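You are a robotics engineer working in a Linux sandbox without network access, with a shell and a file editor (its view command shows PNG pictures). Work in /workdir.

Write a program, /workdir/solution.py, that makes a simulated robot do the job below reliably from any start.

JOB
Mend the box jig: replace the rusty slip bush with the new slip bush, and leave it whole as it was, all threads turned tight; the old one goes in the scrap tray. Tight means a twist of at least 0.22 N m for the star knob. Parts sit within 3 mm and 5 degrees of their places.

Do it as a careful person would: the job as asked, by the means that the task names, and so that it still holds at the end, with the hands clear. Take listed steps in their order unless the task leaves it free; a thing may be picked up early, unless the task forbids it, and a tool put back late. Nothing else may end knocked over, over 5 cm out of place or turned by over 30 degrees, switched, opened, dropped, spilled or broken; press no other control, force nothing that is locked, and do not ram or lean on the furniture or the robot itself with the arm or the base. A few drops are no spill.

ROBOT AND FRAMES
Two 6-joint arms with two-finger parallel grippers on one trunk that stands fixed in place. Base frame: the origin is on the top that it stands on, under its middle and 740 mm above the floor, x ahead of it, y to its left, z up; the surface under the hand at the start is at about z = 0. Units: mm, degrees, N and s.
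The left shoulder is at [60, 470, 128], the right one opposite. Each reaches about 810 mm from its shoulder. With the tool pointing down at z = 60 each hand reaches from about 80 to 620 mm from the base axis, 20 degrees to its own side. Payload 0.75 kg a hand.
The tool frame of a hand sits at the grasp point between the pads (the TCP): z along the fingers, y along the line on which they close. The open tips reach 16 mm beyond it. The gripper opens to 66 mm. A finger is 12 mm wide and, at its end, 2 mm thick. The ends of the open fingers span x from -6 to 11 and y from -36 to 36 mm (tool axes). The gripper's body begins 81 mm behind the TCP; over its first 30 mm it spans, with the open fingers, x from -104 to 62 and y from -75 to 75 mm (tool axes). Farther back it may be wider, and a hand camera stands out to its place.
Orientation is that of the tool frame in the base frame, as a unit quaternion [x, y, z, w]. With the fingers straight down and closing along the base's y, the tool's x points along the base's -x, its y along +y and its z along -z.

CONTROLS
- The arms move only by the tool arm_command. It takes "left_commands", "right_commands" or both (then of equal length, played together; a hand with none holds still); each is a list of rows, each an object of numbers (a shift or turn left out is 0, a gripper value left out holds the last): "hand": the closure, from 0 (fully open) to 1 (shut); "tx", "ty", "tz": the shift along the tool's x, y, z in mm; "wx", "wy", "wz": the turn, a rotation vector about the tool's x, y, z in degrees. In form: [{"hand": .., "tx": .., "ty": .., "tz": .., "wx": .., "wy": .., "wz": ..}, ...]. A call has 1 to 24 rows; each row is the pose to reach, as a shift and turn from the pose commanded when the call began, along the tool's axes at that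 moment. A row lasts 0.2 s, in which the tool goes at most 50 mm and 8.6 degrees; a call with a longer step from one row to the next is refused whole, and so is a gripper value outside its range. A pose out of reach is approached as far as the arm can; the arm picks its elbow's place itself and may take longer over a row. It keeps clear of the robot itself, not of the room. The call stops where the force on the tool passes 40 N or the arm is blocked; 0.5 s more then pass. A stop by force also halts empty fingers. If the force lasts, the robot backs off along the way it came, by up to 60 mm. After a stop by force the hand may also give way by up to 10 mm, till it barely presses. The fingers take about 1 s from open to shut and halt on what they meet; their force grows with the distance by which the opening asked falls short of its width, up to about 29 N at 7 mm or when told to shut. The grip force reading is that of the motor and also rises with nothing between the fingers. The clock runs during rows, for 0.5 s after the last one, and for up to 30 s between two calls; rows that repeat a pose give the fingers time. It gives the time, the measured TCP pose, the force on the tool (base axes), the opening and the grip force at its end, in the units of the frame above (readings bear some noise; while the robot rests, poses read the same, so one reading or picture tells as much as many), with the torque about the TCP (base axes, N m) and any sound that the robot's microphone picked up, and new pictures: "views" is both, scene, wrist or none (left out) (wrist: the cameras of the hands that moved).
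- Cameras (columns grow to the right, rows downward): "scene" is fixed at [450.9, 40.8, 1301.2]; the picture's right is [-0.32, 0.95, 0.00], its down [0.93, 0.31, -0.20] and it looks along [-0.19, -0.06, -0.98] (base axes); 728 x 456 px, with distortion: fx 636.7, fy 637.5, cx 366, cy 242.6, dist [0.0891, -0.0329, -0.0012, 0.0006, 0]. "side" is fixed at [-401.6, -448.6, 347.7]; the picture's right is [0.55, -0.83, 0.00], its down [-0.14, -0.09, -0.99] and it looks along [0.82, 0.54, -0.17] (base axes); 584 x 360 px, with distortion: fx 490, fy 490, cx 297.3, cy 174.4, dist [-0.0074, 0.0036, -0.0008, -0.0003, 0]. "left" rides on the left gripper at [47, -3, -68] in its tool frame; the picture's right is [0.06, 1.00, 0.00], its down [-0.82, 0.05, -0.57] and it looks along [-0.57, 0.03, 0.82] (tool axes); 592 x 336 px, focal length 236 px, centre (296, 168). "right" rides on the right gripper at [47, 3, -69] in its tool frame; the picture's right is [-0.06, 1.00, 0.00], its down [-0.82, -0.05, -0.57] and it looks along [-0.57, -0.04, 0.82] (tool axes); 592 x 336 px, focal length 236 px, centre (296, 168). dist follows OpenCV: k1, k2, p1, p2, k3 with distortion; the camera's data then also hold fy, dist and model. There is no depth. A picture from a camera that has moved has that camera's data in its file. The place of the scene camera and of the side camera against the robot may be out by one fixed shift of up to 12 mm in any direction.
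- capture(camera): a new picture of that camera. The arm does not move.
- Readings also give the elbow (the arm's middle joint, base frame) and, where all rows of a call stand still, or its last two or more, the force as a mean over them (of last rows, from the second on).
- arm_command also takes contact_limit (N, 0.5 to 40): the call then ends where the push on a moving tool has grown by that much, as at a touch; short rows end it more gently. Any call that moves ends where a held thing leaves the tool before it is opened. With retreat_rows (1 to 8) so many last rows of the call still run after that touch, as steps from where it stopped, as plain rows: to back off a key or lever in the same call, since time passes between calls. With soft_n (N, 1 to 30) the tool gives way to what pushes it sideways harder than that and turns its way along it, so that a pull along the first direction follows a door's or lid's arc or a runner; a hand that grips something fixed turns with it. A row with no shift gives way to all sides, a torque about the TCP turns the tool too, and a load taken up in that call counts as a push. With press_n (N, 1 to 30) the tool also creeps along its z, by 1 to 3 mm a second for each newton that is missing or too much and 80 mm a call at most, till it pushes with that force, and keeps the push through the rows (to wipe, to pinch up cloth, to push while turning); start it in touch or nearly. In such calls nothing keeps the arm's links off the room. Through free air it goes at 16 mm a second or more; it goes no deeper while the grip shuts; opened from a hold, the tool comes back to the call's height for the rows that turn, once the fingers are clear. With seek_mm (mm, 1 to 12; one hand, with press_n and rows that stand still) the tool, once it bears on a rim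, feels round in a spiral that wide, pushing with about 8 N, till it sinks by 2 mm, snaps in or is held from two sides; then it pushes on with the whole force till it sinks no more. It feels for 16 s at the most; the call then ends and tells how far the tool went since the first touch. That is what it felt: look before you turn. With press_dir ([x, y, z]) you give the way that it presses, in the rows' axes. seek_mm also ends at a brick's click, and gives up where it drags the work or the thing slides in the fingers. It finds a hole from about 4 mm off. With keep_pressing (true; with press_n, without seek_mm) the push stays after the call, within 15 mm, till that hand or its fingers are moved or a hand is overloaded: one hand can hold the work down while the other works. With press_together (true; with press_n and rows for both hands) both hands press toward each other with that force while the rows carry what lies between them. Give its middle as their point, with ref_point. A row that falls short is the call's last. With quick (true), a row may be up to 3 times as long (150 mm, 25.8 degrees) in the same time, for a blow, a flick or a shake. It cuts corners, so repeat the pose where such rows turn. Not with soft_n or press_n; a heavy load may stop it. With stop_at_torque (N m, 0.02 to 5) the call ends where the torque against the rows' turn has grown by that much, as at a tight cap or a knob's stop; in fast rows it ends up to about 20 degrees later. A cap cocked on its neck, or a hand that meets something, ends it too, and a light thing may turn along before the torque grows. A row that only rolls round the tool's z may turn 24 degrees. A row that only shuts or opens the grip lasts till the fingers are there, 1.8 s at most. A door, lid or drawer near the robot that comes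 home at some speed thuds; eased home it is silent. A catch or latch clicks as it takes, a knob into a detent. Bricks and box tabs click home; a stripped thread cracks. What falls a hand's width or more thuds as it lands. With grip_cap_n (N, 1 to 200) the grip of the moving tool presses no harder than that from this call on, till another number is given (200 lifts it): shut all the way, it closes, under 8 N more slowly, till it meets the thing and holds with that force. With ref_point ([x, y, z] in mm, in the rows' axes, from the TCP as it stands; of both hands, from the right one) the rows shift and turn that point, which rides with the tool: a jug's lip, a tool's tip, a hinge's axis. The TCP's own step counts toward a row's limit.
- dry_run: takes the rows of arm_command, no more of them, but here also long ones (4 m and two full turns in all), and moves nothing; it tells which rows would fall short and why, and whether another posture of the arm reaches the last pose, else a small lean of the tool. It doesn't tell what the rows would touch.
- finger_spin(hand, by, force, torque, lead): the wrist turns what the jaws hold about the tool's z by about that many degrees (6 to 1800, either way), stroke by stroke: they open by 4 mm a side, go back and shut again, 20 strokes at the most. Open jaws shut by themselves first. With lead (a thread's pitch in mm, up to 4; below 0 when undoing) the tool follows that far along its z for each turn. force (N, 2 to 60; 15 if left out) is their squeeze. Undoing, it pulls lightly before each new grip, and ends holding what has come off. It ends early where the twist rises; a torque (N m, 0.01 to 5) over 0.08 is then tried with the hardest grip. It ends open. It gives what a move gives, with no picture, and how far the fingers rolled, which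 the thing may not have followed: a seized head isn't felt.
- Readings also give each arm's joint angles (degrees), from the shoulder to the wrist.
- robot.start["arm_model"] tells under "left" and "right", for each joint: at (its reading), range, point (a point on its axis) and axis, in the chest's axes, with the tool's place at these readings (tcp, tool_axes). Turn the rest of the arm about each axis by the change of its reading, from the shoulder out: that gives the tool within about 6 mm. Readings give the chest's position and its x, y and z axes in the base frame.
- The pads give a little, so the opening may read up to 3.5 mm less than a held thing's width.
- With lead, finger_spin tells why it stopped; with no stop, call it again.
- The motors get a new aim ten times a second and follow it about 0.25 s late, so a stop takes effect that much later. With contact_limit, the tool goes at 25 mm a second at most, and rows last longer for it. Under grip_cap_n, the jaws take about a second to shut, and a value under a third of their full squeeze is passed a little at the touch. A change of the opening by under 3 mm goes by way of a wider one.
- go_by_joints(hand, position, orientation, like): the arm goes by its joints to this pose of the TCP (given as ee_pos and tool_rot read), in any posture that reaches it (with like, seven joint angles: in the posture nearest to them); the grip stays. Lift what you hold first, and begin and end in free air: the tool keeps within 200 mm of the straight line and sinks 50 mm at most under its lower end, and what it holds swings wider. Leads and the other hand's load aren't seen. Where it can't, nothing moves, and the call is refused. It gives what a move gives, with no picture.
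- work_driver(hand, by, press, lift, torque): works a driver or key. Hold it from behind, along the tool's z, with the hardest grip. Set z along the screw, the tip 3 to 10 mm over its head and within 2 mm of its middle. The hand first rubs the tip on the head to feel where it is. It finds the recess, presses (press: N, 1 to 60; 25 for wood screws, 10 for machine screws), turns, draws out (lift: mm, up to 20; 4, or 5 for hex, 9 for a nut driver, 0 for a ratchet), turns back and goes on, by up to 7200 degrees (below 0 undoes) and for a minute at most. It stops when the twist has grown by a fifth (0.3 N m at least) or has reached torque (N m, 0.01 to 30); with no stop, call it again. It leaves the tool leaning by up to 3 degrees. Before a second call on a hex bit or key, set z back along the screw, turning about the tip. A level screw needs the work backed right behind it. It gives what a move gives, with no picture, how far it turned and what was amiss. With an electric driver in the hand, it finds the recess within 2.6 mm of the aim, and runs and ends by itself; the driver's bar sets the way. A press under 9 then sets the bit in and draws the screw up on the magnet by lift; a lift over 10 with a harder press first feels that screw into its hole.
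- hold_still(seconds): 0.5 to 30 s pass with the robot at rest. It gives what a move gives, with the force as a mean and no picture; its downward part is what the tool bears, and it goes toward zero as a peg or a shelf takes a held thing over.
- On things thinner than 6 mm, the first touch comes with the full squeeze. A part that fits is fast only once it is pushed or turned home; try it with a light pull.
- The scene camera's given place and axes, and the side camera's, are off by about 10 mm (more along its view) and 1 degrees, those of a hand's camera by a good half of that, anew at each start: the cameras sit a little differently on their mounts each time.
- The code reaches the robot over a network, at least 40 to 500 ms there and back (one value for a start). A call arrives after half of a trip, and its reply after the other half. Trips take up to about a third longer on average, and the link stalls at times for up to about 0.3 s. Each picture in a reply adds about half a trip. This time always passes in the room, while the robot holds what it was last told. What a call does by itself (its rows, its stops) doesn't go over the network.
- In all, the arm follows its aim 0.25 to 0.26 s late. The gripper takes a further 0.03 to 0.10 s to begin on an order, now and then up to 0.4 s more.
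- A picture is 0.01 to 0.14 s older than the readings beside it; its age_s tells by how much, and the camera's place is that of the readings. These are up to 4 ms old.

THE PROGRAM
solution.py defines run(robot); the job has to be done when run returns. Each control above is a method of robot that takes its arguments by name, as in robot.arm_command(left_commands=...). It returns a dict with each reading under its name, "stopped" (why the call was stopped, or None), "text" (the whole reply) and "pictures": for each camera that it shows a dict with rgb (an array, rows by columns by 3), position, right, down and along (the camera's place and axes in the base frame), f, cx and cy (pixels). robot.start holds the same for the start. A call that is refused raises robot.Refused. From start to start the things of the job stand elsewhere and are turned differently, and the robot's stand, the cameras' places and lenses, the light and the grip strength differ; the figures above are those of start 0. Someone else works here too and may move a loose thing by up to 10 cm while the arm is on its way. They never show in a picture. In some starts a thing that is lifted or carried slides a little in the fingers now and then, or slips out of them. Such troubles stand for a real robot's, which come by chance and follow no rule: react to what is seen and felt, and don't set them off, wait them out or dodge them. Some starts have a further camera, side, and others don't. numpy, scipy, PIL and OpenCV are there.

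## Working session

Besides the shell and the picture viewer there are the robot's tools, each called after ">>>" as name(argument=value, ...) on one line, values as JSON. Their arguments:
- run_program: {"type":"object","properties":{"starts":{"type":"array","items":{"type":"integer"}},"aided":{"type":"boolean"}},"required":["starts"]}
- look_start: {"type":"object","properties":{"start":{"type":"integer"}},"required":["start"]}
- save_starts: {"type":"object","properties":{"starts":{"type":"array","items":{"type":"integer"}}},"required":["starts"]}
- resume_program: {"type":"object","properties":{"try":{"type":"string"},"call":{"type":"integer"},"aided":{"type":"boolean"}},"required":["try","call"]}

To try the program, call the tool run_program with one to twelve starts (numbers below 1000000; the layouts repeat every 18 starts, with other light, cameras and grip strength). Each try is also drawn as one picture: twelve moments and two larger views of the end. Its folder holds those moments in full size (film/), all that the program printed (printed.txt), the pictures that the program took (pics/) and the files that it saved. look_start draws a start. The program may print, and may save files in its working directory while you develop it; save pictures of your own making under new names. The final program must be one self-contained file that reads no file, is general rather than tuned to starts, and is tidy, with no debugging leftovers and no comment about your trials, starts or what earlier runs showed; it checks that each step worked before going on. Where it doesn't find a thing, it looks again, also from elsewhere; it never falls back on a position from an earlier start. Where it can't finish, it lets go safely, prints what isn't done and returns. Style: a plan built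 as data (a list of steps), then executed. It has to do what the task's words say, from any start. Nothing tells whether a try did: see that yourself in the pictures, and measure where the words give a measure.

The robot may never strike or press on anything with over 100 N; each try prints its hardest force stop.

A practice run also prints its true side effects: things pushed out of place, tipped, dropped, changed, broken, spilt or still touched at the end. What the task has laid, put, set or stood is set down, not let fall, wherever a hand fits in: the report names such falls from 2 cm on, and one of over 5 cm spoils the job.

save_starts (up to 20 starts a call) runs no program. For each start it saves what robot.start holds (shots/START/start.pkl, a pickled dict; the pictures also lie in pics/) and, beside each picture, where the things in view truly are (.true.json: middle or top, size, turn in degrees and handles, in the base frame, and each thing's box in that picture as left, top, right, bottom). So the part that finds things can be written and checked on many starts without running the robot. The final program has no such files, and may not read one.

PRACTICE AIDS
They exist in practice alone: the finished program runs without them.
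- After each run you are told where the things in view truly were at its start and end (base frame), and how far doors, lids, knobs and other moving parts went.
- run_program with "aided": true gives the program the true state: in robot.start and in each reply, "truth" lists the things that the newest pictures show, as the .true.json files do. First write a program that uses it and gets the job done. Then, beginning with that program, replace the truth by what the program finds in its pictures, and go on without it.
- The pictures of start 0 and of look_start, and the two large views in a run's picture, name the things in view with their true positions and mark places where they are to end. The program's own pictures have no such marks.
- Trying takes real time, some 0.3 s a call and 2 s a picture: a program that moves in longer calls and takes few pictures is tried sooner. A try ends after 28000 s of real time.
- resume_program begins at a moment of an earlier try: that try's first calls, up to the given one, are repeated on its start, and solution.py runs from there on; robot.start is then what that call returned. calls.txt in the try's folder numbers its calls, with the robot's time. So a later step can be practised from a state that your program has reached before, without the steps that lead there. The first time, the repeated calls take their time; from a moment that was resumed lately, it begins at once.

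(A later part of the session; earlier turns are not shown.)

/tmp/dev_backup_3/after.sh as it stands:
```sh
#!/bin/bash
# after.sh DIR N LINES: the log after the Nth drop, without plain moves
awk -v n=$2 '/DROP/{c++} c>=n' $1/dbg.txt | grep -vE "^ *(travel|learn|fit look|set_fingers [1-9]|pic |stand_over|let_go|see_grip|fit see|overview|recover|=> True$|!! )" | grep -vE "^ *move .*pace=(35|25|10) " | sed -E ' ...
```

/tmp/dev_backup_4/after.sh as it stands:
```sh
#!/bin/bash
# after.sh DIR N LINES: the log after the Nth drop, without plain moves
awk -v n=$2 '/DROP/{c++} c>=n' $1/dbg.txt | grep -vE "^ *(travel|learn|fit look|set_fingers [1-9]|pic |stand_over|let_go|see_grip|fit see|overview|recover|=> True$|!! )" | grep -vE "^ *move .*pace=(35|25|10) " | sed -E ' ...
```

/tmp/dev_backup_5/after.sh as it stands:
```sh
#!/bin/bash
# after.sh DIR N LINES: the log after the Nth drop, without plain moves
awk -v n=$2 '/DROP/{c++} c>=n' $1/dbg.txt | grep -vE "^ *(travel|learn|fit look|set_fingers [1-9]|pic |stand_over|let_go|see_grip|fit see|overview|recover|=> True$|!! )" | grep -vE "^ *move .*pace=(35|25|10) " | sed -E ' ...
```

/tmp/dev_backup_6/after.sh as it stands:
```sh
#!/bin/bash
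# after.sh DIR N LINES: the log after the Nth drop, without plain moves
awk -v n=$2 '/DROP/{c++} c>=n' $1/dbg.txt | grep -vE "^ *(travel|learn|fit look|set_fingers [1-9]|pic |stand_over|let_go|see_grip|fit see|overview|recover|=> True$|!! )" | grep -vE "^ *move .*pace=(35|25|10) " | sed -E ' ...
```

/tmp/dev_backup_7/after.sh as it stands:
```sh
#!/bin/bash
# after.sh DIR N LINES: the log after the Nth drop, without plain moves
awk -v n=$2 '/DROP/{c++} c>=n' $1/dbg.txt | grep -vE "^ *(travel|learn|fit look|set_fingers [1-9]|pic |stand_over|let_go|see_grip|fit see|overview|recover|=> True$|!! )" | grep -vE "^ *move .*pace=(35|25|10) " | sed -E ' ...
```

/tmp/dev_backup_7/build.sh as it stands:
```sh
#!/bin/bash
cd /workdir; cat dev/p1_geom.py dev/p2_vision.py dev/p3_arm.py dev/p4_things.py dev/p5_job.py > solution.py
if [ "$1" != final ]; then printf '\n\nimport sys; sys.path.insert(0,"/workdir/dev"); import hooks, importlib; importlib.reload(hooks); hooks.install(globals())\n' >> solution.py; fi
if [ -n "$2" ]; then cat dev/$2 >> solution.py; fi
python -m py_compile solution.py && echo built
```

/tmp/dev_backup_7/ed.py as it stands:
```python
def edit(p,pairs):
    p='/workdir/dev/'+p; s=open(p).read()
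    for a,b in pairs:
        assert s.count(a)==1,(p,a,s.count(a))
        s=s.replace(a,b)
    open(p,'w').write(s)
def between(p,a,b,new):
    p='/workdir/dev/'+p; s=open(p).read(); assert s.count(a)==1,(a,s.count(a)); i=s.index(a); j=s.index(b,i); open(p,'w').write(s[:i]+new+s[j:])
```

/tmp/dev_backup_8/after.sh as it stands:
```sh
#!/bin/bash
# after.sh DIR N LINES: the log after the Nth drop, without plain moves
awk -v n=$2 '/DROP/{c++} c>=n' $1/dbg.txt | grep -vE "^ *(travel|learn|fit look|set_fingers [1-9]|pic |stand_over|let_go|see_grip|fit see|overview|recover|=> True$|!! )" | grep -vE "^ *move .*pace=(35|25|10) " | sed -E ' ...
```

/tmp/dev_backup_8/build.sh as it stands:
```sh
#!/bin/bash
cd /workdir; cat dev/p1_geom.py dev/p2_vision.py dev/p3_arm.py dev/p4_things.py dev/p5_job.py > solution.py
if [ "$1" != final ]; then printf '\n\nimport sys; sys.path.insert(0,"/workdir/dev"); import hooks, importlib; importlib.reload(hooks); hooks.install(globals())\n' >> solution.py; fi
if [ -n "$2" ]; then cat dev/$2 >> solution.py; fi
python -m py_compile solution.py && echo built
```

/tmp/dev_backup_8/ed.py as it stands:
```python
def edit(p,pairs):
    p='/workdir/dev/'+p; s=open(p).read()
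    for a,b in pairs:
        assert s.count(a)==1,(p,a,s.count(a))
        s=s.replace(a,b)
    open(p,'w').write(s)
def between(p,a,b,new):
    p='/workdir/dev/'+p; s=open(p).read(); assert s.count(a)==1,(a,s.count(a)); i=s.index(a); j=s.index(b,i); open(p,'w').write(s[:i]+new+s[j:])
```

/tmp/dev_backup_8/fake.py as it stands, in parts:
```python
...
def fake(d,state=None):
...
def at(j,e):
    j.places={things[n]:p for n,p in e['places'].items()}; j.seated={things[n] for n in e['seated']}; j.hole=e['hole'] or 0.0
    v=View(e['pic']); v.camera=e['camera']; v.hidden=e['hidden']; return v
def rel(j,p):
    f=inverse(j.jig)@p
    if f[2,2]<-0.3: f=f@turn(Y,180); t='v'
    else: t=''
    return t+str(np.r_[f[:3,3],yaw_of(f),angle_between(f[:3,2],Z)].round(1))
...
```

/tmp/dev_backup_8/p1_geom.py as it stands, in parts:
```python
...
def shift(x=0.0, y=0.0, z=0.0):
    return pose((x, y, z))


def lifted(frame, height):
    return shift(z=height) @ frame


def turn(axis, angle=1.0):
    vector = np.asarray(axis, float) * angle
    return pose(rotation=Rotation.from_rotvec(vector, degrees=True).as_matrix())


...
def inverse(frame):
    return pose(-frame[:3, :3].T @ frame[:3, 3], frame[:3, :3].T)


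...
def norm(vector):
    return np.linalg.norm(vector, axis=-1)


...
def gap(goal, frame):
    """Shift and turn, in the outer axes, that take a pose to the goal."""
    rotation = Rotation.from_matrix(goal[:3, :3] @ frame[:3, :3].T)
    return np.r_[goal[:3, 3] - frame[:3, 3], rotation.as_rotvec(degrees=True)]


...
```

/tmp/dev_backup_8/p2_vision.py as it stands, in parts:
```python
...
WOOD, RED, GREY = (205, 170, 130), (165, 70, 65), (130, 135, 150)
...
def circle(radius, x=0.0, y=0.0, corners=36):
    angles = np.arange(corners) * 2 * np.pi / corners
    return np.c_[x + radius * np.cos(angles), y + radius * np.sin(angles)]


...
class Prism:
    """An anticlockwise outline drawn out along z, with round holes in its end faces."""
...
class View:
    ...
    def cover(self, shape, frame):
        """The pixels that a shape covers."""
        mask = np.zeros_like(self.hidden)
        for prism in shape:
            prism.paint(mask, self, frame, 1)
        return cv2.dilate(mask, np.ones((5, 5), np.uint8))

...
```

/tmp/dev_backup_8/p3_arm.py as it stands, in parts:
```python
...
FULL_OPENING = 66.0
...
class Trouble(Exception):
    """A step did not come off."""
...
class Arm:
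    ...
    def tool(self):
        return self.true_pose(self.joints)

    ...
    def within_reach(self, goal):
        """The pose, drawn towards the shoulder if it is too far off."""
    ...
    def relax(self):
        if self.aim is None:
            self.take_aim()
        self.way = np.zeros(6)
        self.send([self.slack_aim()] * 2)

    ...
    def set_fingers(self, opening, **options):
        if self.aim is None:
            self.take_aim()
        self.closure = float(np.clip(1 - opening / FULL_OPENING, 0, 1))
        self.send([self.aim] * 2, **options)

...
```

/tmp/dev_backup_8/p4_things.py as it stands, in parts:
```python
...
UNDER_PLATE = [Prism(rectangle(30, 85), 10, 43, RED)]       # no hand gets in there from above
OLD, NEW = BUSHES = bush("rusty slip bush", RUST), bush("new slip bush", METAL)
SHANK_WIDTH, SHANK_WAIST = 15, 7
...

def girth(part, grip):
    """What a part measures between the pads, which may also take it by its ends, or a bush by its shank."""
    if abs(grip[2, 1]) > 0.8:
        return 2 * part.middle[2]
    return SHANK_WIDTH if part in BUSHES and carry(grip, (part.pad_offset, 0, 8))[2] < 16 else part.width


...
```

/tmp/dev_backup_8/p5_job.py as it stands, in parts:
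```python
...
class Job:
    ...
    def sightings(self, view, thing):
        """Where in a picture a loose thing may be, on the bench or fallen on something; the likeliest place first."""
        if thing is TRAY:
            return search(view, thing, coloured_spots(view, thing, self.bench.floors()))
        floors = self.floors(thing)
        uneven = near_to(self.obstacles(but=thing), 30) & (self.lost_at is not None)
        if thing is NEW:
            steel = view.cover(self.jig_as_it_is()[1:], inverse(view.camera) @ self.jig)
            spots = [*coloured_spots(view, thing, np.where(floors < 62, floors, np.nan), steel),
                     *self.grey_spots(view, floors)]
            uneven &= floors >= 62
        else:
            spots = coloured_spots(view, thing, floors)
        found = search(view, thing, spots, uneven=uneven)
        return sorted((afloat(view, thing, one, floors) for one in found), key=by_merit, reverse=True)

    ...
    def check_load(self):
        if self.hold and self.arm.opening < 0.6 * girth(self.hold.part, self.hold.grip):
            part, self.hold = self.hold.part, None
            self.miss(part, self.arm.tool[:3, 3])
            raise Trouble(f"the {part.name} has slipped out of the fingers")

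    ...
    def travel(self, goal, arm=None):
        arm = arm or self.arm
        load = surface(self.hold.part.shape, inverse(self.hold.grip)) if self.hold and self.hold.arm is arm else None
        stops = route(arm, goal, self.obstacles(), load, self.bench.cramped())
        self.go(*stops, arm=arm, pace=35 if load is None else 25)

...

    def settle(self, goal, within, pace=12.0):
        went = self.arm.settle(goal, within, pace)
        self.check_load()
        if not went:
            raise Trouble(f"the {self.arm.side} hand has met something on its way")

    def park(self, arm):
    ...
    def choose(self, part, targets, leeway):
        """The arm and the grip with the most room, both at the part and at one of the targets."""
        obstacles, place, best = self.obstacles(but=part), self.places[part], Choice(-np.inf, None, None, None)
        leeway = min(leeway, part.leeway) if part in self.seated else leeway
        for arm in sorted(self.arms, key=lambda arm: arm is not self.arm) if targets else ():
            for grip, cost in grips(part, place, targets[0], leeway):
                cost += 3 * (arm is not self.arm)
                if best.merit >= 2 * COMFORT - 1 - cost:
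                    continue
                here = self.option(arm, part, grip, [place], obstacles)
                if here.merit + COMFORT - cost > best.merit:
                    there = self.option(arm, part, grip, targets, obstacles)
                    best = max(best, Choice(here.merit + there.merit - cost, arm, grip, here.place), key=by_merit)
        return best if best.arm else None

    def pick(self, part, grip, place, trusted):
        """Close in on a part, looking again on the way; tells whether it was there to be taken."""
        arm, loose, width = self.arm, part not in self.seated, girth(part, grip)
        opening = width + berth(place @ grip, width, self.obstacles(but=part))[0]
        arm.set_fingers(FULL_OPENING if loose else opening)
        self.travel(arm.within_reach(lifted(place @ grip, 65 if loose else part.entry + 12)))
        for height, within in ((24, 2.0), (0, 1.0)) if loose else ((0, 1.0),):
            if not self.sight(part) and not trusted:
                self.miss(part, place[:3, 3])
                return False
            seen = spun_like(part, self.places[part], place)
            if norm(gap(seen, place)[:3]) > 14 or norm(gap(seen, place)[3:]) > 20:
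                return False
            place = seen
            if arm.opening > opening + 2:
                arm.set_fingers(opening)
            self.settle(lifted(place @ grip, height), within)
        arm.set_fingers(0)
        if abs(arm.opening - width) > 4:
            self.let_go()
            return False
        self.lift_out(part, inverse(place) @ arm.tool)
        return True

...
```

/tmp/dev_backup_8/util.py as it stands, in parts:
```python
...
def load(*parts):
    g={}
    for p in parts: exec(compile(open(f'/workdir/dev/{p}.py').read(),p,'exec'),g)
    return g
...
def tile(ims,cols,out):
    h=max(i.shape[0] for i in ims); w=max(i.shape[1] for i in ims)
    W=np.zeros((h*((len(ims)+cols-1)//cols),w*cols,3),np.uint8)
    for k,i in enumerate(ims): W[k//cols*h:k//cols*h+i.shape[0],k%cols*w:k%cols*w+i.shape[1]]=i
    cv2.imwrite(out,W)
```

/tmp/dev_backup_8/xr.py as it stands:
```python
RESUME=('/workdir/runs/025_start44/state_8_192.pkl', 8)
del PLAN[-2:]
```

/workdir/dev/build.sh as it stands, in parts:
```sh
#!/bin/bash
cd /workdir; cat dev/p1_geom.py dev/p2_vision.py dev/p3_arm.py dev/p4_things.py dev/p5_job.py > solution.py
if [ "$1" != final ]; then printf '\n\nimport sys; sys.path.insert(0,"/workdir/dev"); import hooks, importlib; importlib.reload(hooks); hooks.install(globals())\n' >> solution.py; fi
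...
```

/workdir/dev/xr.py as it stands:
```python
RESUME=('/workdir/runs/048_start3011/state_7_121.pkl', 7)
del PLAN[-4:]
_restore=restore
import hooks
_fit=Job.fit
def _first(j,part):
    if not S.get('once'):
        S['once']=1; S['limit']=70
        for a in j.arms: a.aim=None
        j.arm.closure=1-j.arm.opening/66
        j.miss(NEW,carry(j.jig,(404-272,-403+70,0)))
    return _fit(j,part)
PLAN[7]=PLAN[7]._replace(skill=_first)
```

View /tmp/m.png

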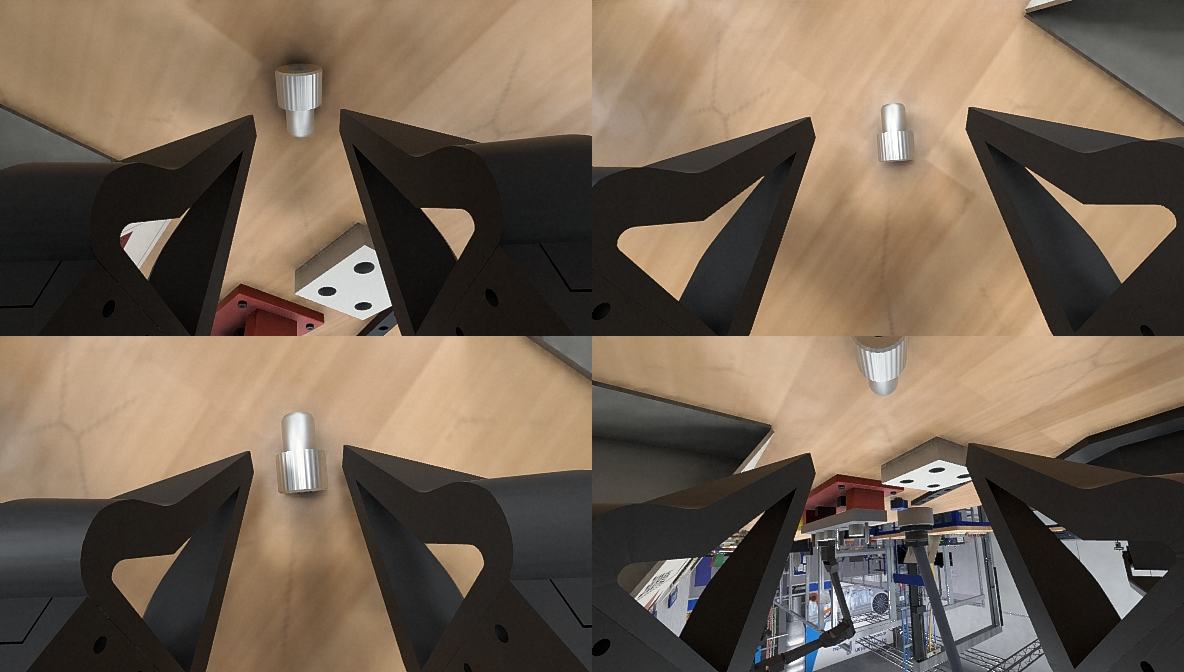

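```bash
cd /workdir/dev; python - <<'E'
from ed import *
edit('p5_job.py',[
('''    def settle(self, goal, within, pace=12.0):
        went = self.arm.settle(goal, within, pace)
        self.check_load()
        if not went:
            raise Trouble(f"the {self.arm.side} hand has met something on its way")
''','''    def settle(self, goal, within, pace=12.0, short=0.0):
        """Bring the hand to rest at a pose, or where it touches down if that is only so far short of it."""
        went = self.arm.settle(goal, within, pace)
        self.check_load()
        if not went:
            if norm(gap(goal, self.arm.tool)[:3]) > short:
                raise Trouble(f"the {self.arm.side} hand has met something on its way")
            self.arm.relax()
'''),
('''        arm.set_fingers(FULL_OPENING if loose else opening)
        self.travel(arm.within_reach(lifted(place @ grip, 65 if loose else part.entry + 12)))
''','''        in_sight = 24 / max(-(place @ grip)[2, 0], 0.1)     # up to this height, with the camera on the underside
        arm.set_fingers(FULL_OPENING if loose and in_sight > 65 else opening)
        self.travel(arm.within_reach(lifted(place @ grip, min(65, in_sight) if loose else part.entry + 12)))
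'''),
('''            self.settle(lifted(place @ grip, height), within)
''','''            self.settle(lifted(place @ grip, height), within, short=5 * (loose and not height))
'''),
('''        if thing is NEW:
            steel =''','''        if thing is NEW:
            view.hidden |= view.cover(POST_FOOT, inverse(view.camera) @ shift(*self.arm.error[6:]))
            steel ='''),
])
edit('p4_things.py',[
('''OLD, NEW = BUSHES''','''POST_FOOT = [Prism(circle(44), 0, 42, GREY)]                # of the robot; its rim looks like a lying bush
OLD, NEW = BUSHES'''),
])
E
cat > /tmp/t.py <<'E'
import sys; sys.path.insert(0,'/workdir/dev')
from fake import *
ims=[]
d='/workdir/runs/048_start3011'; L=pickle.load(open(d+'/log.pkl','rb'))
for st,i in (('2_12',2),('8_159',28),('8_159',29),('8_159',30)):
    j=fake(d,st); e=L[i]; v=at(j,e); j.lost_at=None
    if i>20: j.arm=j.arms[1]
    print(i,[(round(m,2),rel(j,p)) for m,p in j.sightings(v,NEW)[:2]], j.arm.error[6:])
    im=e['pic']['rgb'][...,::-1].copy(); cs,_=cv2.findContours(v.hidden,cv2.RETR_LIST,cv2.CHAIN_APPROX_NONE); cv2.drawContours(im,cs,-1,(0,0,255),1); ims.append(im)
tile(ims,2,'/tmp/m.png')
E
python /tmp/t.py; cat xdrop.py
```

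```text
2 [] [ 4.06 -8.21 -0.08]
28 [(np.float64(0.4), '[ -65.3 -249.9   11.2  140.6   90. ]'), (np.float64(0.29), 'v[-319.6   57.3   36.2    3.5    0.1]')] [ 2.53 -4.16  0.68]
29 [(np.float64(0.29), 'v[-317.3   51.3   36.2    0.6    0. ]'), (np.float64(0.17), '[-292.5  117.9   12.1 -112.5   90. ]')] [ 2.53 -4.16  0.68]
30 [(np.float64(0.38), '[-299.7   41.9   12.1  -24.1   90.1]'), (np.float64(0.18), '[-281.4   78.1   12.2  -25.5   90. ]')] [ 2.53 -4.16  0.68]


# dev: forced drops
import random, zlib
_D = dict(rng=None, todo=None, went=0.0, part=None, n={})
DROP_STEPS = dict(p=1.0)
_send = Arm.send
def _send_drop(self, aims, **options):
    job = S['job']
    if _D['rng'] is None:
        _D['rng'] = random.Random(zlib.crc32(str(self.link.robot.start['left_ee_pos']).encode()) + 1)
    if not job or not job.hold or job.hold.arm is not self or self.closure < 0.99:
        _D['part'] = None
        return _send(self, aims, **options)
    key = (S.get('step'), job.hold.part.name)
    if _D['part'] is None:
        _D['part'], _D['went'] = key, 0.0
        _D['todo'] = None if key in _D['n'] or _D['rng'].random() > (0.4 if key[0] < 5 else 0.85) else _D['rng'].uniform(15, 260)
    last = self.aim
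    if _D['todo'] is not None:
        for i, aim in enumerate(aims):
            d = norm(aim[:3, 3] - last[:3, 3]) + 0.5 * norm(gap(aim, last)[3:])
            if _D['went'] + d > _D['todo']:
                mid = moved(last, gap(aim, last) * (_D['todo'] - _D['went']) / d)
                if not _send(self, list(aims[:i]) + [mid]): return False
                _D['n'][key], _D['todo'] = 1, None
                DBG('DROP', key, 'at', short(self.tool @ inverse(job.hold.grip)))
                self.closure = float(1 - (self.opening + 6) / FULL_OPENING); _send(self, [self.aim] * 3)
                self.closure = 1.0; _send(self, [self.aim] * 2)
                self.link.call('capture', camera='scene')
                DBG('LANDED', S['truth'].get(job.hold.part.name), 'opening', self.opening)
                self.aim = None
                return False
            _D['went'] += d; last = aim
    return _send(self, aims, **options)
Arm.send = _send_drop
del PLAN[-2:]
```

View /tmp/m.png

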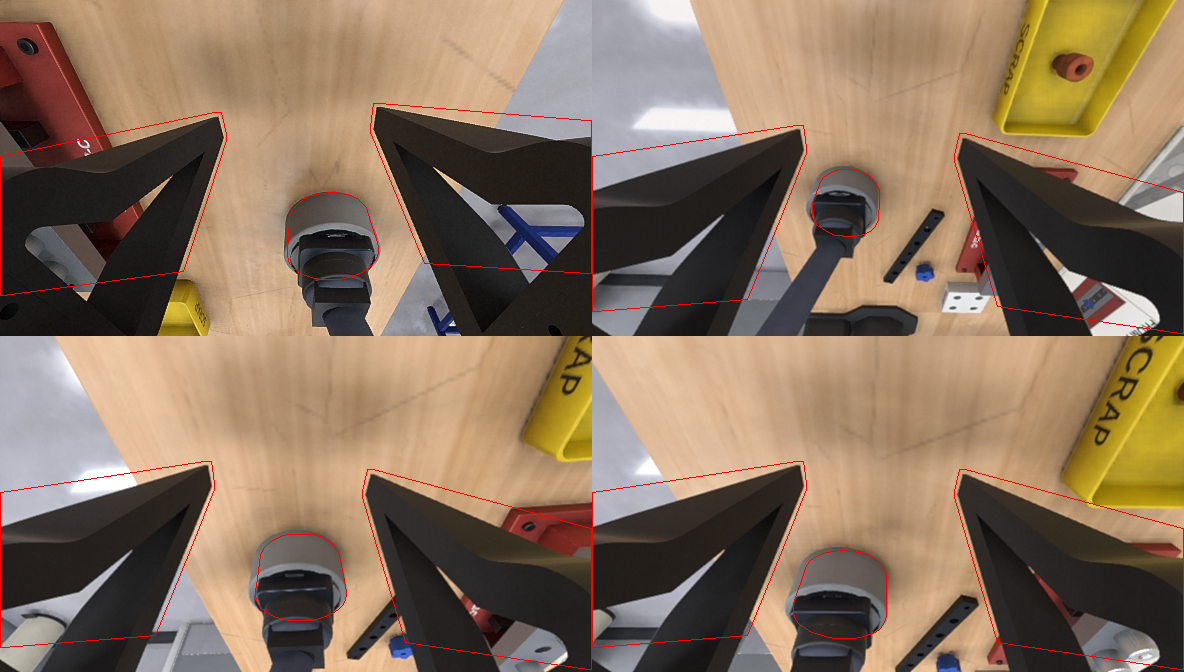

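```bash
cd /workdir/dev; python - <<'E'
from ed import *
edit('p4_things.py',[('POST_FOOT = [Prism(circle(44), 0, 42, GREY)]','POST_FOOT = [Prism(circle(52), 0, 42, GREY)]')])
edit('xr.py',[("    return _fit(j,part)","        j.failed+=[j.jig@shift(145,-340,17)@turn(Z,-51)@turn(Y,s*a)@turn(Y,180) for s in (1,) for a in (20,33,45,57)]*2\n    return _fit(j,part)")])
E
python /tmp/t.py; ./build.sh dev xr.py
```

```text
2 [] [ 4.06 -8.21 -0.08]
28 [(np.float64(0.4), '[ -65.3 -249.9   11.2  140.6   90. ]'), (np.float64(0.27), '[  30.8 -247.4   11.2   12.9   90.1]')] [ 2.53 -4.16  0.68]
29 [(np.float64(0.06), '[-135.3 -131.8   12.6  112.1   90. ]')] [ 2.53 -4.16  0.68]
30 [(np.float64(0.16), '[ 139.4 -126.4   12.7 -167.4   90. ]')] [ 2.53 -4.16  0.68]
built
```

>>> resume_program(try="047_start3011", call=191, aided=true)

```text
start 3011: the program ran to its end; ended at 606 s after 70 calls; force stops 0; side effects: none; picture: runs/050_start3011/film.png
truly, at the start (base frame, mm): slip bush middle [272.0, 2.0, 62.0], turned -90.0 degrees; slip bush middle [272.0, -38.0, 62.0], turned -90.0 degrees; new slip bush middle [285.0, -215.0, 18.0], turned 98.0 degrees; slip bush middle [272.0, -142.0, 62.0], turned -90.0 degrees; keeper bar middle [272.0, -70.0, 85.0], turned -90.0 degrees; star knob middle [272.0, -70.0, 102.0], turned -90.0 degrees; rusty slip bush middle [272.0, -102.0, 62.0], turned -90.0 degrees; scrap tray top [242.0, 200.0, 4.0], turned -90.0 degrees; scrap tray middle [242.0, 200.0, 18.0], turned -90.0 degrees; leaflet middle [526.0, -80.0, 133.0], turned -91.0 degrees
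truly, at the end (base frame, mm): slip bush middle [272.0, 2.0, 62.0], turned -90.0 degrees; slip bush middle [272.0, -38.0, 62.0], turned -90.0 degrees; new slip bush middle [272.0, -102.0, 62.0], turned 89.0 degrees; slip bush middle [272.0, -142.0, 62.0], turned -90.0 degrees; keeper bar middle [130.0, -201.0, 5.0], turned -69.0 degrees; star knob middle [149.0, -107.0, 12.0], turned 73.0 degrees; rusty slip bush middle [242.0, 199.0, 22.0], turned -133.0 degrees; scrap tray top [242.0, 201.0, 4.0], turned -90.0 degrees; leaflet middle [526.0, -80.0, 133.0], turned -91.0 degrees; dust cap middle [316.0, 585.0, 9.0], turned 0.0 degrees; dust cap middle [378.0, 585.0, 9.0], turned 0.0 degrees; scrap tray middle [242.0, 201.0, 18.0], turned -90.0 degrees; dust cap middle [192.0, 585.0, 9.0], turned 0.0 degrees; cream clamp block middle [373.0, 694.0, 8.0], turned -90.0 degrees; cream clamp block middle [207.0, 694.0, 8.0], turned -90.0 degrees; brown clamp block middle [373.0, 748.0, 12.0], turned -90.0 degrees
Trying to fit the new bush: the new slip bush sits too badly in the hand to be placed.
The jig is mended.
```

```bash
cd /workdir; d=$(ls -d runs/*_start3011 | tail -1); grep -E "choose|search|=> |track|move .*pace=(12|4|2|35)" $d/dbg.txt | grep -v "set_fing\|pace=25" | sed -E 's/^ *//; s/ +/ /g' | cut -c1-230 | sed -n 6,24p
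```

```text
choose new slip bush ([ 131.6 -329.1 0. 0.6 0. ],[ 126.1 -374.1 0. 0.6 0. ],[ 177. -358.6 0. 0.6 0. ],[ 81.3 -386.6 0. 0.6 0. ]..) 48.00 => 27.0 right tool v[ 145.2 -340.4 19.8 130.6 45. ]
move v[ 145.2 -340.4 73.7 130.6 45. ] v[ 145.2 -340.4 53.7 130.6 45. ] pace=35 => #130 r v[ 145. -340.8 55.4 130.6 44.8] op 38.9 F[1.4, 1.2, 2.3] Tz 0.06
track new slip bush (0.51,[ 125.3 -315. 16.7 -51.2 89.7])
=> True [ 125.3 -315. 16.7 -51.2 89.7] TRUE ([132.0, -333.0, 12.0], 39.0, 90)
move v[ 144.7 -339.1 48.7 128.8 44.7] pace=12.00 => #132 r v[ 145.1 -339.6 49.4 128.9 44.8] op 38.9 F[1.4, -0.1, 1.8] Tz 0.04
track new slip bush (0.60,[ 113.5 -301.3 16.8 -48.7 90. ])
=> True [ 113.5 -301.3 16.8 -48.7 90. ] TRUE ([132.0, -333.0, 12.0], 39.0, 90)
=> False
choose new slip bush ([ 131.6 -329.1 0. 0.6 0. ],[ 111.1 -371.3 0. 0.6 0. ],[ 173.9 -355.6 0. 0.6 0. ],[ 66.3 -389.8 0. 0.6 0. ]..) 48.00 => 21.5 right tool v[ 134. -324.6 24.6 131.3 45. ]
move v[ 134. -324.6 78.6 131.3 45. ] v[ 134. -324.6 58.6 131.3 45. ] pace=35 => #135 r v[ 134.8 -324.3 57.2 131.3 44.9] op 38.9 F[1.1, 0.3, 0.9] Tz 0.09
track new slip bush (0.76,[ 116. -305.2 16.8 -51.2 90. ])
=> True [ 116. -305.2 16.8 -51.2 90. ] TRUE ([132.0, -333.0, 12.0], 39.0, 90)
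move v[ 135.5 -329.4 48.6 128.8 45. ] pace=12.00 => #137 r v[ 135.3 -329.2 48.4 129.1 44.8] op 38.9 F[0.3, -0.7, 1.6] Tz 0.11
track new slip bush (0.69,[ 114.6 -302. 16.8 -51.2 90. ])
=> True [ 114.6 -302. 16.8 -51.2 90. ] TRUE ([132.0, -333.0, 12.0], 39.0, 90)
move v[ 134. -326.2 24.6 128.8 45. ] pace=12.00 => #139 r v[ 133.8 -327.3 23.3 128.6 45.1] op 38.9 F[0.7, -0.5, 0.5] Tz 0.02
move v[ 134. -326.2 24.6 128.8 45. ] pace=12.00 => #140 r v[ 133.8 -326.8 23.2 128.9 45.1] op 38.9 F[2.7, -0.8, -1.9] Tz 0.05
move v[ 133.8 -326.9 55.7 128.9 45.1] pace=4 free=False contact_limit=30 => #142 r v[ 135.3 -326.8 53.1 129.4 45.4] op 20.9 F[-0.4, -0.5, -3.5] Tz -0.07
=> held [ -4.78 -0.09 15.2 0.13 -44.48 0.1 ] at [ 126.5 -315.7 45.9 176.1 89.8] TRUE ([133.0, -333.0, 42.0], 40.0, 90)
```

```bash
cd /workdir/dev; python - <<'E'
from ed import *
edit('p5_job.py',[
('''                cost += 3 * (arm is not self.arm)
''','''                cost += 3 * (arm is not self.arm) + 20 * max(0, underside(place @ grip) - 0.3)
'''),
('''        in_sight = 24 / max(-(place @ grip)[2, 0], 0.1)     # up to this height, with the camera on the underside
''','''        in_sight = 24 / max(underside(place @ grip), 0.1)       # from higher up, the part is out of the picture
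'''),
])
edit('p4_things.py',[
('''def girth(part, grip):''','''def underside(tool):
    """From -1 to 1, how far a leaning hand has its camera below it, which then sees the bench at a flat angle."""
    return -tool[2, 0]


def girth(part, grip):'''),
])
E
./build.sh dev xdrop.py
```

```text
built
```

>>> run_program(starts=[270,273,275,276,279,281,283,286], aided=true)

```text
start 270: the program ran to its end; ended at 564 s after 295 calls; force stops 0; side effects: jig knob is still touched; picture: runs/051_start270/film.png
truly, at the start (base frame, mm): slip bush middle [322.0, -48.0, 62.0], turned -90.0 degrees; slip bush middle [322.0, -88.0, 62.0], turned -90.0 degrees; new slip bush middle [251.0, -80.0, 18.0], turned -9.0 degrees; slip bush middle [322.0, -192.0, 62.0], turned -90.0 degrees; keeper bar middle [322.0, -120.0, 85.0], turned -90.0 degrees; star knob middle [322.0, -120.0, 102.0], turned -90.0 degrees; rusty slip bush middle [322.0, -152.0, 62.0], turned -90.0 degrees; scrap tray top [292.0, 150.0, 4.0], turned -90.0 degrees; leaflet middle [515.0, -175.0, 133.0], turned -104.0 degrees; scrap tray middle [292.0, 150.0, 18.0], turned -90.0 degrees
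truly, at the end (base frame, mm): slip bush middle [322.0, -48.0, 62.0], turned -90.0 degrees; slip bush middle [322.0, -88.0, 62.0], turned -90.0 degrees; new slip bush middle [322.0, -152.0, 62.0], turned -90.0 degrees; slip bush middle [322.0, -192.0, 62.0], turned -90.0 degrees; keeper bar middle [321.0, -121.0, 85.0], turned -90.0 degrees; star knob middle [322.0, -120.0, 109.0], turned -124.0 degrees; rusty slip bush middle [292.0, 115.0, 16.0], turned 180.0 degrees; scrap tray top [292.0, 150.0, 4.0], turned -90.0 degrees; leaflet middle [515.0, -175.0, 133.0], turned -104.0 degrees; scrap tray middle [292.0, 150.0, 18.0], turned -90.0 degrees
Trying to set the keeper bar aside: the keeper bar has slipped out of the fingers.
Trying to put the rusty bush in the scrap tray: the rusty slip bush has slipped out of the fingers.
Trying to fit the new bush: the new slip bush has slipped out of the fingers.
Trying to put the keeper bar back: the keeper bar has slipped out of the fingers.
Trying to start the star knob on its thread: the star knob has slipped out of the fingers.
The jig is mended.

start 273: the program ran to its end; ended at 797 s after 368 calls; force stops 0; side effects: jig knob is still touched; picture: runs/051_start273/film.png
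truly, at the start (base frame, mm): slip bush middle [322.0, -48.0, 62.0], turned -90.0 degrees; slip bush middle [322.0, -88.0, 62.0], turned -90.0 degrees; new slip bush middle [303.0, -440.0, 12.0], turned 1.0 degrees; slip bush middle [322.0, -192.0, 62.0], turned -90.0 degrees; keeper bar middle [322.0, -120.0, 85.0], turned -90.0 degrees; star knob middle [322.0, -120.0, 102.0], turned -90.0 degrees; rusty slip bush middle [322.0, -152.0, 62.0], turned -90.0 degrees; scrap tray top [292.0, 150.0, 4.0], turned -90.0 degrees; scrap tray middle [292.0, 150.0, 18.0], turned -90.0 degrees; leaflet middle [514.0, -20.0, 133.0], turned -84.0 degrees
truly, at the end (base frame, mm): slip bush middle [322.0, -48.0, 62.0], turned -90.0 degrees; slip bush middle [322.0, -88.0, 62.0], turned -90.0 degrees; new slip bush middle [322.0, -152.0, 62.0], turned 104.0 degrees; slip bush middle [322.0, -192.0, 62.0], turned -89.0 degrees; keeper bar middle [322.0, -121.0, 85.0], turned -90.0 degrees; star knob middle [322.0, -120.0, 108.0], turned -160.0 degrees; rusty slip bush middle [290.0, 154.0, 22.0], turned 31.0 degrees; scrap tray top [292.0, 150.0, 4.0], turned -90.0 degrees; leaflet middle [514.0, -20.0, 133.0], turned -84.0 degrees; dust cap middle [304.0, 535.0, 9.0], turned 0.0 degrees; dust cap middle [366.0, 535.0, 9.0], turned 0.0 degrees; dust cap middle [242.0, 535.0, 9.0], turned 0.0 degrees; scrap tray middle [292.0, 150.0, 18.0], turned -90.0 degrees; dust cap middle [428.0, 535.0, 9.0], turned 0.0 degrees; cream clamp block middle [257.0, 644.0, 8.0], turned -90.0 degrees; cream clamp block middle [423.0, 644.0, 8.0], turned -90.0 degrees
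Trying to set the keeper bar aside: the keeper bar has slipped out of the fingers.
Trying to put the rusty bush in the scrap tray: the rusty slip bush has slipped out of the fingers.
Trying to fit the new bush: the new slip bush has slipped out of the fingers.
Trying to put the keeper bar back: the keeper bar has slipped out of the fingers.
The jig is mended.

start 275: the program ran to its end; ended at 631 s after 327 calls; force stops 0; side effects: jig knob is still touched; picture: runs/051_start275/film.png
truly, at the start (base frame, mm): slip bush middle [272.0, 2.0, 62.0], turned -90.0 degrees; slip bush middle [272.0, -38.0, 62.0], turned -90.0 degrees; new slip bush middle [285.0, -215.0, 18.0], turned 98.0 degrees; slip bush middle [272.0, -142.0, 62.0], turned -90.0 degrees; keeper bar middle [272.0, -70.0, 85.0], turned -90.0 degrees; star knob middle [272.0, -70.0, 102.0], turned -90.0 degrees; rusty slip bush middle [272.0, -102.0, 62.0], turned -90.0 degrees; scrap tray top [242.0, 200.0, 4.0], turned -90.0 degrees; scrap tray middle [242.0, 200.0, 18.0], turned -90.0 degrees; leaflet middle [526.0, -80.0, 133.0], turned -91.0 degrees
truly, at the end (base frame, mm): slip bush middle [272.0, 2.0, 62.0], turned -90.0 degrees; slip bush middle [272.0, -38.0, 62.0], turned -90.0 degrees; new slip bush middle [272.0, -102.0, 62.0], turned -144.0 degrees; slip bush middle [272.0, -142.0, 62.0], turned -90.0 degrees; keeper bar middle [272.0, -71.0, 85.0], turned -90.0 degrees; star knob middle [272.0, -70.0, 108.0], turned -81.0 degrees; rusty slip bush middle [243.0, 195.0, 22.0], turned -59.0 degrees; scrap tray top [243.0, 199.0, 4.0], turned -90.0 degrees; leaflet middle [526.0, -80.0, 133.0], turned -91.0 degrees; scrap tray middle [243.0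, 199.0, 18.0], turned -90.0 degrees; dust cap middle [316.0, 585.0, 9.0], turned 0.0 degrees; dust cap middle [254.0, 585.0, 9.0], turned 0.0 degrees; cream clamp block middle [373.0, 694.0, 8.0], turned -90.0 degrees; cream clamp block middle [207.0, 694.0, 8.0], turned -90.0 degrees; brown clamp block middle [373.0, 748.0, 12.0], turned -90.0 degrees; brown clamp block middle [207.0, 748.0, 12.0], turned -90.0 degrees
Trying to set the keeper bar aside: the keeper bar has slipped out of the fingers.
Trying to set the keeper bar aside: the keeper bar has slipped out of the fingers.
Trying to put the rusty bush in the scrap tray: a move fell short (None).
Trying to fit the new bush: the new slip bush has slipped out of the fingers.
Trying to fit the new bush: the new slip bush has slipped out of the fingers.
The jig is mended.

start 276: the program ran to its end; ended at 490 s after 269 calls; force stops 0; side effects: jig knob is still touched; picture: runs/051_start276/film.png
truly, at the start (base frame, mm): slip bush middle [322.0, 102.0, 62.0], turned -90.0 degrees; slip bush middle [322.0, 62.0, 62.0], turned -90.0 degrees; new slip bush middle [278.0, -141.0, 18.0], turned -56.0 degrees; slip bush middle [322.0, -42.0, 62.0], turned -90.0 degrees; keeper bar middle [322.0, 30.0, 85.0], turned -90.0 degrees; star knob middle [322.0, 30.0, 102.0], turned -90.0 degrees; rusty slip bush middle [322.0, -2.0, 62.0], turned -90.0 degrees; scrap tray top [292.0, 300.0, 4.0], turned -90.0 degrees; leaflet middle [569.0, 12.0, 133.0], turned -92.0 degrees; scrap tray middle [292.0, 300.0, 18.0], turned -90.0 degrees
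truly, at the end (base frame, mm): slip bush middle [322.0, 102.0, 62.0], turned -90.0 degrees; slip bush middle [322.0, 62.0, 62.0], turned -90.0 degrees; new slip bush middle [322.0, -2.0, 62.0], turned 177.0 degrees; slip bush middle [322.0, -42.0, 62.0], turned -90.0 degrees; keeper bar middle [322.0, 30.0, 85.0], turned -90.0 degrees; star knob middle [322.0, 30.0, 108.0], turned 50.0 degrees; rusty slip bush middle [292.0, 299.0, 22.0], turned -59.0 degrees; scrap tray top [292.0, 300.0, 4.0], turned -90.0 degrees; leaflet middle [569.0, 12.0, 133.0], turned -92.0 degrees; scrap tray middle [292.0, 300.0, 18.0], turned -90.0 degrees
Trying to put the rusty bush in the scrap tray: the rusty slip bush does not come off.
Trying to fit the new bush: the new slip bush has slipped out of the fingers.
Trying to put the keeper bar back: the keeper bar has slipped out of the fingers.
Trying to start the star knob on its thread: the star knob has slipped out of the fingers.
The jig is mended.

start 279: the program ran to its end; ended at 674 s after 327 calls; force stops 1, the hardest at 51 N; side effects: jig knob is still touched; picture: runs/051_start279/film.png
truly, at the start (base frame, mm): slip bush middle [172.0, 52.0, 62.0], turned -90.0 degrees; slip bush middle [172.0, 12.0, 62.0], turned -90.0 degrees; new slip bush middle [123.0, -164.0, 18.0], turned -71.0 degrees; slip bush middle [172.0, -92.0, 62.0], turned -90.0 degrees; keeper bar middle [172.0, -20.0, 85.0], turned -90.0 degrees; star knob middle [172.0, -20.0, 102.0], turned -90.0 degrees; rusty slip bush middle [172.0, -52.0, 62.0], turned -90.0 degrees; scrap tray top [142.0, 250.0, 4.0], turned -90.0 degrees; leaflet middle [388.0, -158.0, 133.0], turned -79.0 degrees; scrap tray middle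 [142.0, 250.0, 18.0], turned -90.0 degrees
truly, at the end (base frame, mm): slip bush middle [172.0, 52.0, 62.0], turned -90.0 degrees; slip bush middle [172.0, 12.0, 62.0], turned -90.0 degrees; new slip bush middle [172.0, -52.0, 62.0], turned 133.0 degrees; slip bush middle [172.0, -92.0, 62.0], turned -90.0 degrees; keeper bar middle [172.0, -21.0, 85.0], turned -90.0 degrees; star knob middle [172.0, -20.0, 109.0], turned -64.0 degrees; rusty slip bush middle [143.0, 246.0, 22.0], turned -97.0 degrees; scrap tray top [142.0, 250.0, 4.0], turned -90.0 degrees; leaflet middle [388.0, -158.0, 133.0], turned -79.0 degrees; scrap tray middle [142.0, 250.0, 18.0], turned -90.0 degrees; dust cap middle [278.0, 635.0, 9.0], turned 0.0 degrees; dust cap middle [216.0, 635.0, 9.0], turned 0.0 degrees; dust cap middle [154.0, 635.0, 9.0], turned 0.0 degrees; dust cap middle [92.0, 635.0, 9.0], turned 0.0 degrees; cream clamp block middle [273.0, 744.0, 8.0], turned -90.0 degrees; brown clamp block middle [273.0, 798.0, 12.0], turned -90.0 degrees
Trying to set the star knob aside: the star knob has slipped out of the fingers.
Trying to put the rusty bush in the scrap tray: the rusty slip bush has slipped out of the fingers.
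Trying to fit the new bush: the new slip bush has slipped out of the fingers.
Trying to fit the new bush: the right hand has met something on its way.
Trying to start the star knob on its thread: the star knob has slipped out of the fingers.
The jig is mended.

start 281: the program ran to its end; ended at 595 s after 297 calls; force stops 0; side effects: jig knob is still touched; picture: runs/051_start281/film.png
truly, at the start (base frame, mm): slip bush middle [322.0, 2.0, 62.0], turned -90.0 degrees; slip bush middle [322.0, -38.0, 62.0], turned -90.0 degrees; new slip bush middle [169.0, -103.0, 18.0], turned -125.0 degrees; slip bush middle [322.0, -142.0, 62.0], turned -90.0 degrees; keeper bar middle [322.0, -70.0, 85.0], turned -90.0 degrees; star knob middle [322.0, -70.0, 102.0], turned -90.0 degrees; rusty slip bush middle [322.0, -102.0, 62.0], turned -90.0 degrees; scrap tray top [292.0, 200.0, 4.0], turned -90.0 degrees; scrap tray middle [292.0, 200.0, 18.0], turned -90.0 degrees; leaflet middle [533.0, -85.0, 133.0], turned -83.0 degrees
truly, at the end (base frame, mm): slip bush middle [322.0, 2.0, 62.0], turned -90.0 degrees; slip bush middle [322.0, -38.0, 62.0], turned -90.0 degrees; new slip bush middle [322.0, -102.0, 62.0], turned -115.0 degrees; slip bush middle [322.0, -142.0, 62.0], turned -90.0 degrees; keeper bar middle [322.0, -69.0, 85.0], turned -90.0 degrees; star knob middle [322.0, -70.0, 108.0], turned -86.0 degrees; rusty slip bush middle [290.0, 194.0, 16.0], turned 0.0 degrees; scrap tray top [292.0, 200.0, 4.0], turned -90.0 degrees; leaflet middle [533.0, -85.0, 133.0], turned -83.0 degrees; scrap tray middle [292.0, 200.0, 18.0], turned -90.0 degrees; dust cap middle [304.0, 585.0, 9.0], turned 0.0 degrees; dust cap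 middle [366.0, 585.0, 9.0], turned 0.0 degrees; dust cap middle [242.0, 585.0, 9.0], turned 0.0 degrees; dust cap middle [428.0, 585.0, 9.0], turned 0.0 degrees; cream clamp block middle [423.0, 694.0, 8.0], turned -90.0 degrees
Trying to set the star knob aside: the star knob has slipped out of the fingers.
Trying to put the rusty bush in the scrap tray: the rusty slip bush has slipped out of the fingers.
Trying to fit the new bush: a move fell short (None).
Trying to put the keeper bar back: the keeper bar has slipped out of the fingers.
The jig is mended.

start 283: the program ran to its end; ended at 495 s after 245 calls; force stops 0; side effects: jig knob is still touched; picture: runs/051_start283/film.png
truly, at the start (base frame, mm): slip bush middle [222.0, 52.0, 62.0], turned -90.0 degrees; slip bush middle [222.0, 12.0, 62.0], turned -90.0 degrees; new slip bush middle [315.0, -90.0, 18.0], turned 22.0 degrees; slip bush middle [222.0, -92.0, 62.0], turned -90.0 degrees; keeper bar middle [222.0, -20.0, 85.0], turned -90.0 degrees; star knob middle [222.0, -20.0, 102.0], turned -90.0 degrees; rusty slip bush middle [222.0, -52.0, 62.0], turned -90.0 degrees; scrap tray top [192.0, 250.0, 4.0], turned -90.0 degrees; leaflet middle [471.0, -26.0, 133.0], turned -86.0 degrees; scrap tray middle [192.0, 250.0, 18.0], turned -90.0 degrees
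truly, at the end (base frame, mm): slip bush middle [222.0, 52.0, 62.0], turned -90.0 degrees; slip bush middle [222.0, 12.0, 62.0], turned -90.0 degrees; new slip bush middle [222.0, -52.0, 62.0], turned -15.0 degrees; slip bush middle [222.0, -92.0, 62.0], turned -90.0 degrees; keeper bar middle [222.0, -20.0, 85.0], turned -90.0 degrees; star knob middle [222.0, -20.0, 108.0], turned 143.0 degrees; rusty slip bush middle [193.0, 249.0, 22.0], turned -70.0 degrees; scrap tray top [192.0, 250.0, 4.0], turned -90.0 degrees; leaflet middle [471.0, -26.0, 133.0], turned -86.0 degrees; scrap tray middle [192.0, 250.0, 18.0], turned -90.0 degrees; dust cap middle [328.0, 635.0, 9.0], turned 0.0 degrees; dust cap middle [266.0, 635.0, 9.0], turned 0.0 degrees; dust cap middle [142.0, 635.0, 9.0], turned 0.0 degrees; cream clamp block middle [323.0, 744.0, 8.0], turned -90.0 degrees; brown clamp block middle [323.0, 798.0, 12.0], turned -90.0 degrees; brown clamp block middle [157.0, 798.0, 12.0], turned -90.0 degrees
Trying to put the rusty bush in the scrap tray: the rusty slip bush has slipped out of the fingers.
Trying to start the star knob on its thread: the star knob has slipped out of the fingers.
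The jig is mended.

start 286: the program ran to its end; ended at 541 s after 262 calls; force stops 0; side effects: none; picture: runs/051_start286/film.png
truly, at the start (base frame, mm): slip bush middle [172.0, 52.0, 62.0], turned -90.0 degrees; slip bush middle [172.0, 12.0, 62.0], turned -90.0 degrees; new slip bush middle [213.0, -180.0, 18.0], turned -112.0 degrees; slip bush middle [172.0, -92.0, 62.0], turned -90.0 degrees; keeper bar middle [172.0, -20.0, 85.0], turned -90.0 degrees; star knob middle [172.0, -20.0, 102.0], turned -90.0 degrees; rusty slip bush middle [172.0, -52.0, 62.0], turned -90.0 degrees; scrap tray top [142.0, 250.0, 4.0], turned -90.0 degrees; leaflet middle [386.0, 13.0, 133.0], turned -86.0 degrees; scrap tray middle [142.0, 250.0, 18.0], turned -90.0 degrees
truly, at the end (base frame, mm): slip bush middle [172.0, 52.0, 62.0], turned -90.0 degrees; slip bush middle [172.0, 12.0, 62.0], turned -90.0 degrees; new slip bush middle [213.0, -180.0, 18.0], turned -112.0 degrees; slip bush middle [172.0, -92.0, 62.0], turned -90.0 degrees; keeper bar middle [308.0, -57.0, 12.0], turned -84.0 degrees; star knob middle [68.0, -176.0, 12.0], turned 72.0 degrees; rusty slip bush middle [172.0, -52.0, 62.0], turned -90.0 degrees; scrap tray top [142.0, 250.0, 4.0], turned -90.0 degrees; dust cap middle [216.0, 635.0, 9.0], turned 0.0 degrees; dust cap middle [154.0, 635.0, 9.0], turned 0.0 degrees; cream clamp block middle [273.0, 744.0, 8.0], turned -90.0 degrees; dust cap middle [92.0, 635.0, 9.0], turned 0.0 degrees; scrap tray middle [142.0, 250.0, 18.0], turned -90.0 degrees; brown clamp block middle [273.0, 798.0, 12.0], turned -90.0 degrees; cream clamp block middle [107.0, 744.0, 8.0], turned -90.0 degrees
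Trying to set the keeper bar aside: the keeper bar has slipped out of the fingers.
Trying to set the keeper bar aside: the keeper bar is nowhere to be seen.
Not done: set the keeper bar aside; find the rusty bush; put the rusty bush in the scrap tray; fit the new bush; put the keeper bar back; start the star knob on its thread.
```

```bash
cd /workdir; dev/after.sh runs/051_start286 1 22 170; echo ----; grep -n "STOP" runs/051_start279/dbg.txt | grep -v "torque" | cut -c1-260; n=$(grep -n "STOP.*N" runs/051_start279/dbg.txt | grep -v torque | head -1 | cut -d: -f1); sed -n "$((n-16)),$((n+3))p" runs/051_start279/dbg.txt | grep -vE "^ *(learn|fit look|pic)" | sed -E 's/^ *//; s/ +/ /g' | cut -c1-200
```

```text
DROP (4, 'keeper bar') at [7.9 -32.6 106.9 -0.1 1.6]
SLIDE? keeper bar [2.38 -0.04 13.46] -> [3.86 -126.95 117.13] tilt 2 -> 121
LANDED ([136.0, -37.0, 12.0], -84.0, 121) opening 0.0
PRINT Trying to set the keeper bar aside: the keeper bar has slipped out of the fingers.
STATE 4 after call 96 real 236 cpu 14 clock 196.7
set_aside keeper bar 
fetch keeper bar _ 
find keeper bar 
fell_back keeper bar 
sight keeper bar 
=> False [0. 0. 80. -0. 0.] TRUE ([136.0, -37.0, 12.0], -84.0, 121)
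search keeper bar ((0.39,[153.5 -180.5 1.2 5.8 0.1]),(0.32,[122.8 65.6 -0.2 10.5 0. ]))
sight keeper bar 0 
track keeper bar (0.17,[150.5 -169.1 -2.6 5.3 0.4])
search keeper bar ()
=> False [153.5 -180.5 1.2 5.8 0.1] TRUE ([136.0, -37.0, 12.0], -84.0, 121)
sight keeper bar 0 
track keeper bar (0.13,[122.3 70.5 -0.3 10.5 0. ])
search keeper bar ()
=> False [122.8 65.6 -0.2 10.5 0. ] TRUE ([136.0, -37.0, 12.0], -84.0, 121)
search keeper bar ((0.08,[-80.7 -349.6 11. -133.8 90.2]),(0.05,[-28.2 -403.5 0. 45.1 0. ]))
search keeper bar ((0.55,[122.8 -21.8 8.1 27.6 68.4]),(0.38,[114.4 56.7 10.5 11.4 65.3]))
----
473:      move v[ -91.7 -201.6   22.8   90.5   15. ] pace=12.00 => #200 r v[ -93.  -201.7   35.8   88.2   15.4] op 38.9 F[-0.6, -1.8, 2.8] Tz 0.03 STOP stopped in row 4 (right hand): the force on the tool passed its limit at 51 N (the readings are from after t
set_fingers 66.00 => #194 r v[ -87. -182.4 115. -0. 0.1] op 66.0 F[0.2, -0.3, 1.6] Tz 0.0
travel v[ -92.1 -203.4 87.8 85.5 15. ] 
move v[ -92.1 -203.4 87.8 85.5 15. ] pace=35 => #195 r v[ -91.4 -202.8 86.9 85.1 14.9] op 66.0 F[-0.1, 1.1, 1.9] Tz -0.02
sight new slip bush 
track new slip bush (0.67,[ -88. -178.1 15.1 -94.5 90. ])
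=> True [ -88. -178.1 15.1 -94.5 90. ] TRUE ([-88.0, -197.0, 12.0], -4.0, 90)
set_fingers 39 => #197 r v[ -92.4 -205.2 86.7 85.3 14.9] op 38.9 F[0.0, 0.3, 1.9] Tz 0.01
move v[ -92. -202.4 46.8 85.5 15. ] pace=12.00 => #198 r v[ -93. -202.4 47.4 85.6 14.9] op 38.9 F[-0.1, 0.6, 2.1] Tz -0.06
sight new slip bush 
track new slip bush (0.66,[ -89.9 -177.1 15.1 -89.5 90. ])
=> True [ -89.9 -177.1 15.1 -89.5 90. ] TRUE ([-88.0, -197.0, 12.0], -4.0, 90)
TEXT stopped in row 4 (right hand): the force on the tool passed its limit at 51 N (the readings are from after the stop); the commanded pose is now the measured one
move v[ -91.7 -201.6 22.8 90.5 15. ] pace=12.00 => #200 r v[ -93. -201.7 35.8 88.2 15.4] op 38.9 F[-0.6, -1.8, 2.8] Tz 0.03 STOP stopped in row 4 (right hand): the force on the tool passed its limit a
!! pick Trouble('the right hand has met something on its way')
!! fetch Trouble('the right hand has met something on its way')
!! fit Trouble('the right hand has met something on its way')
```

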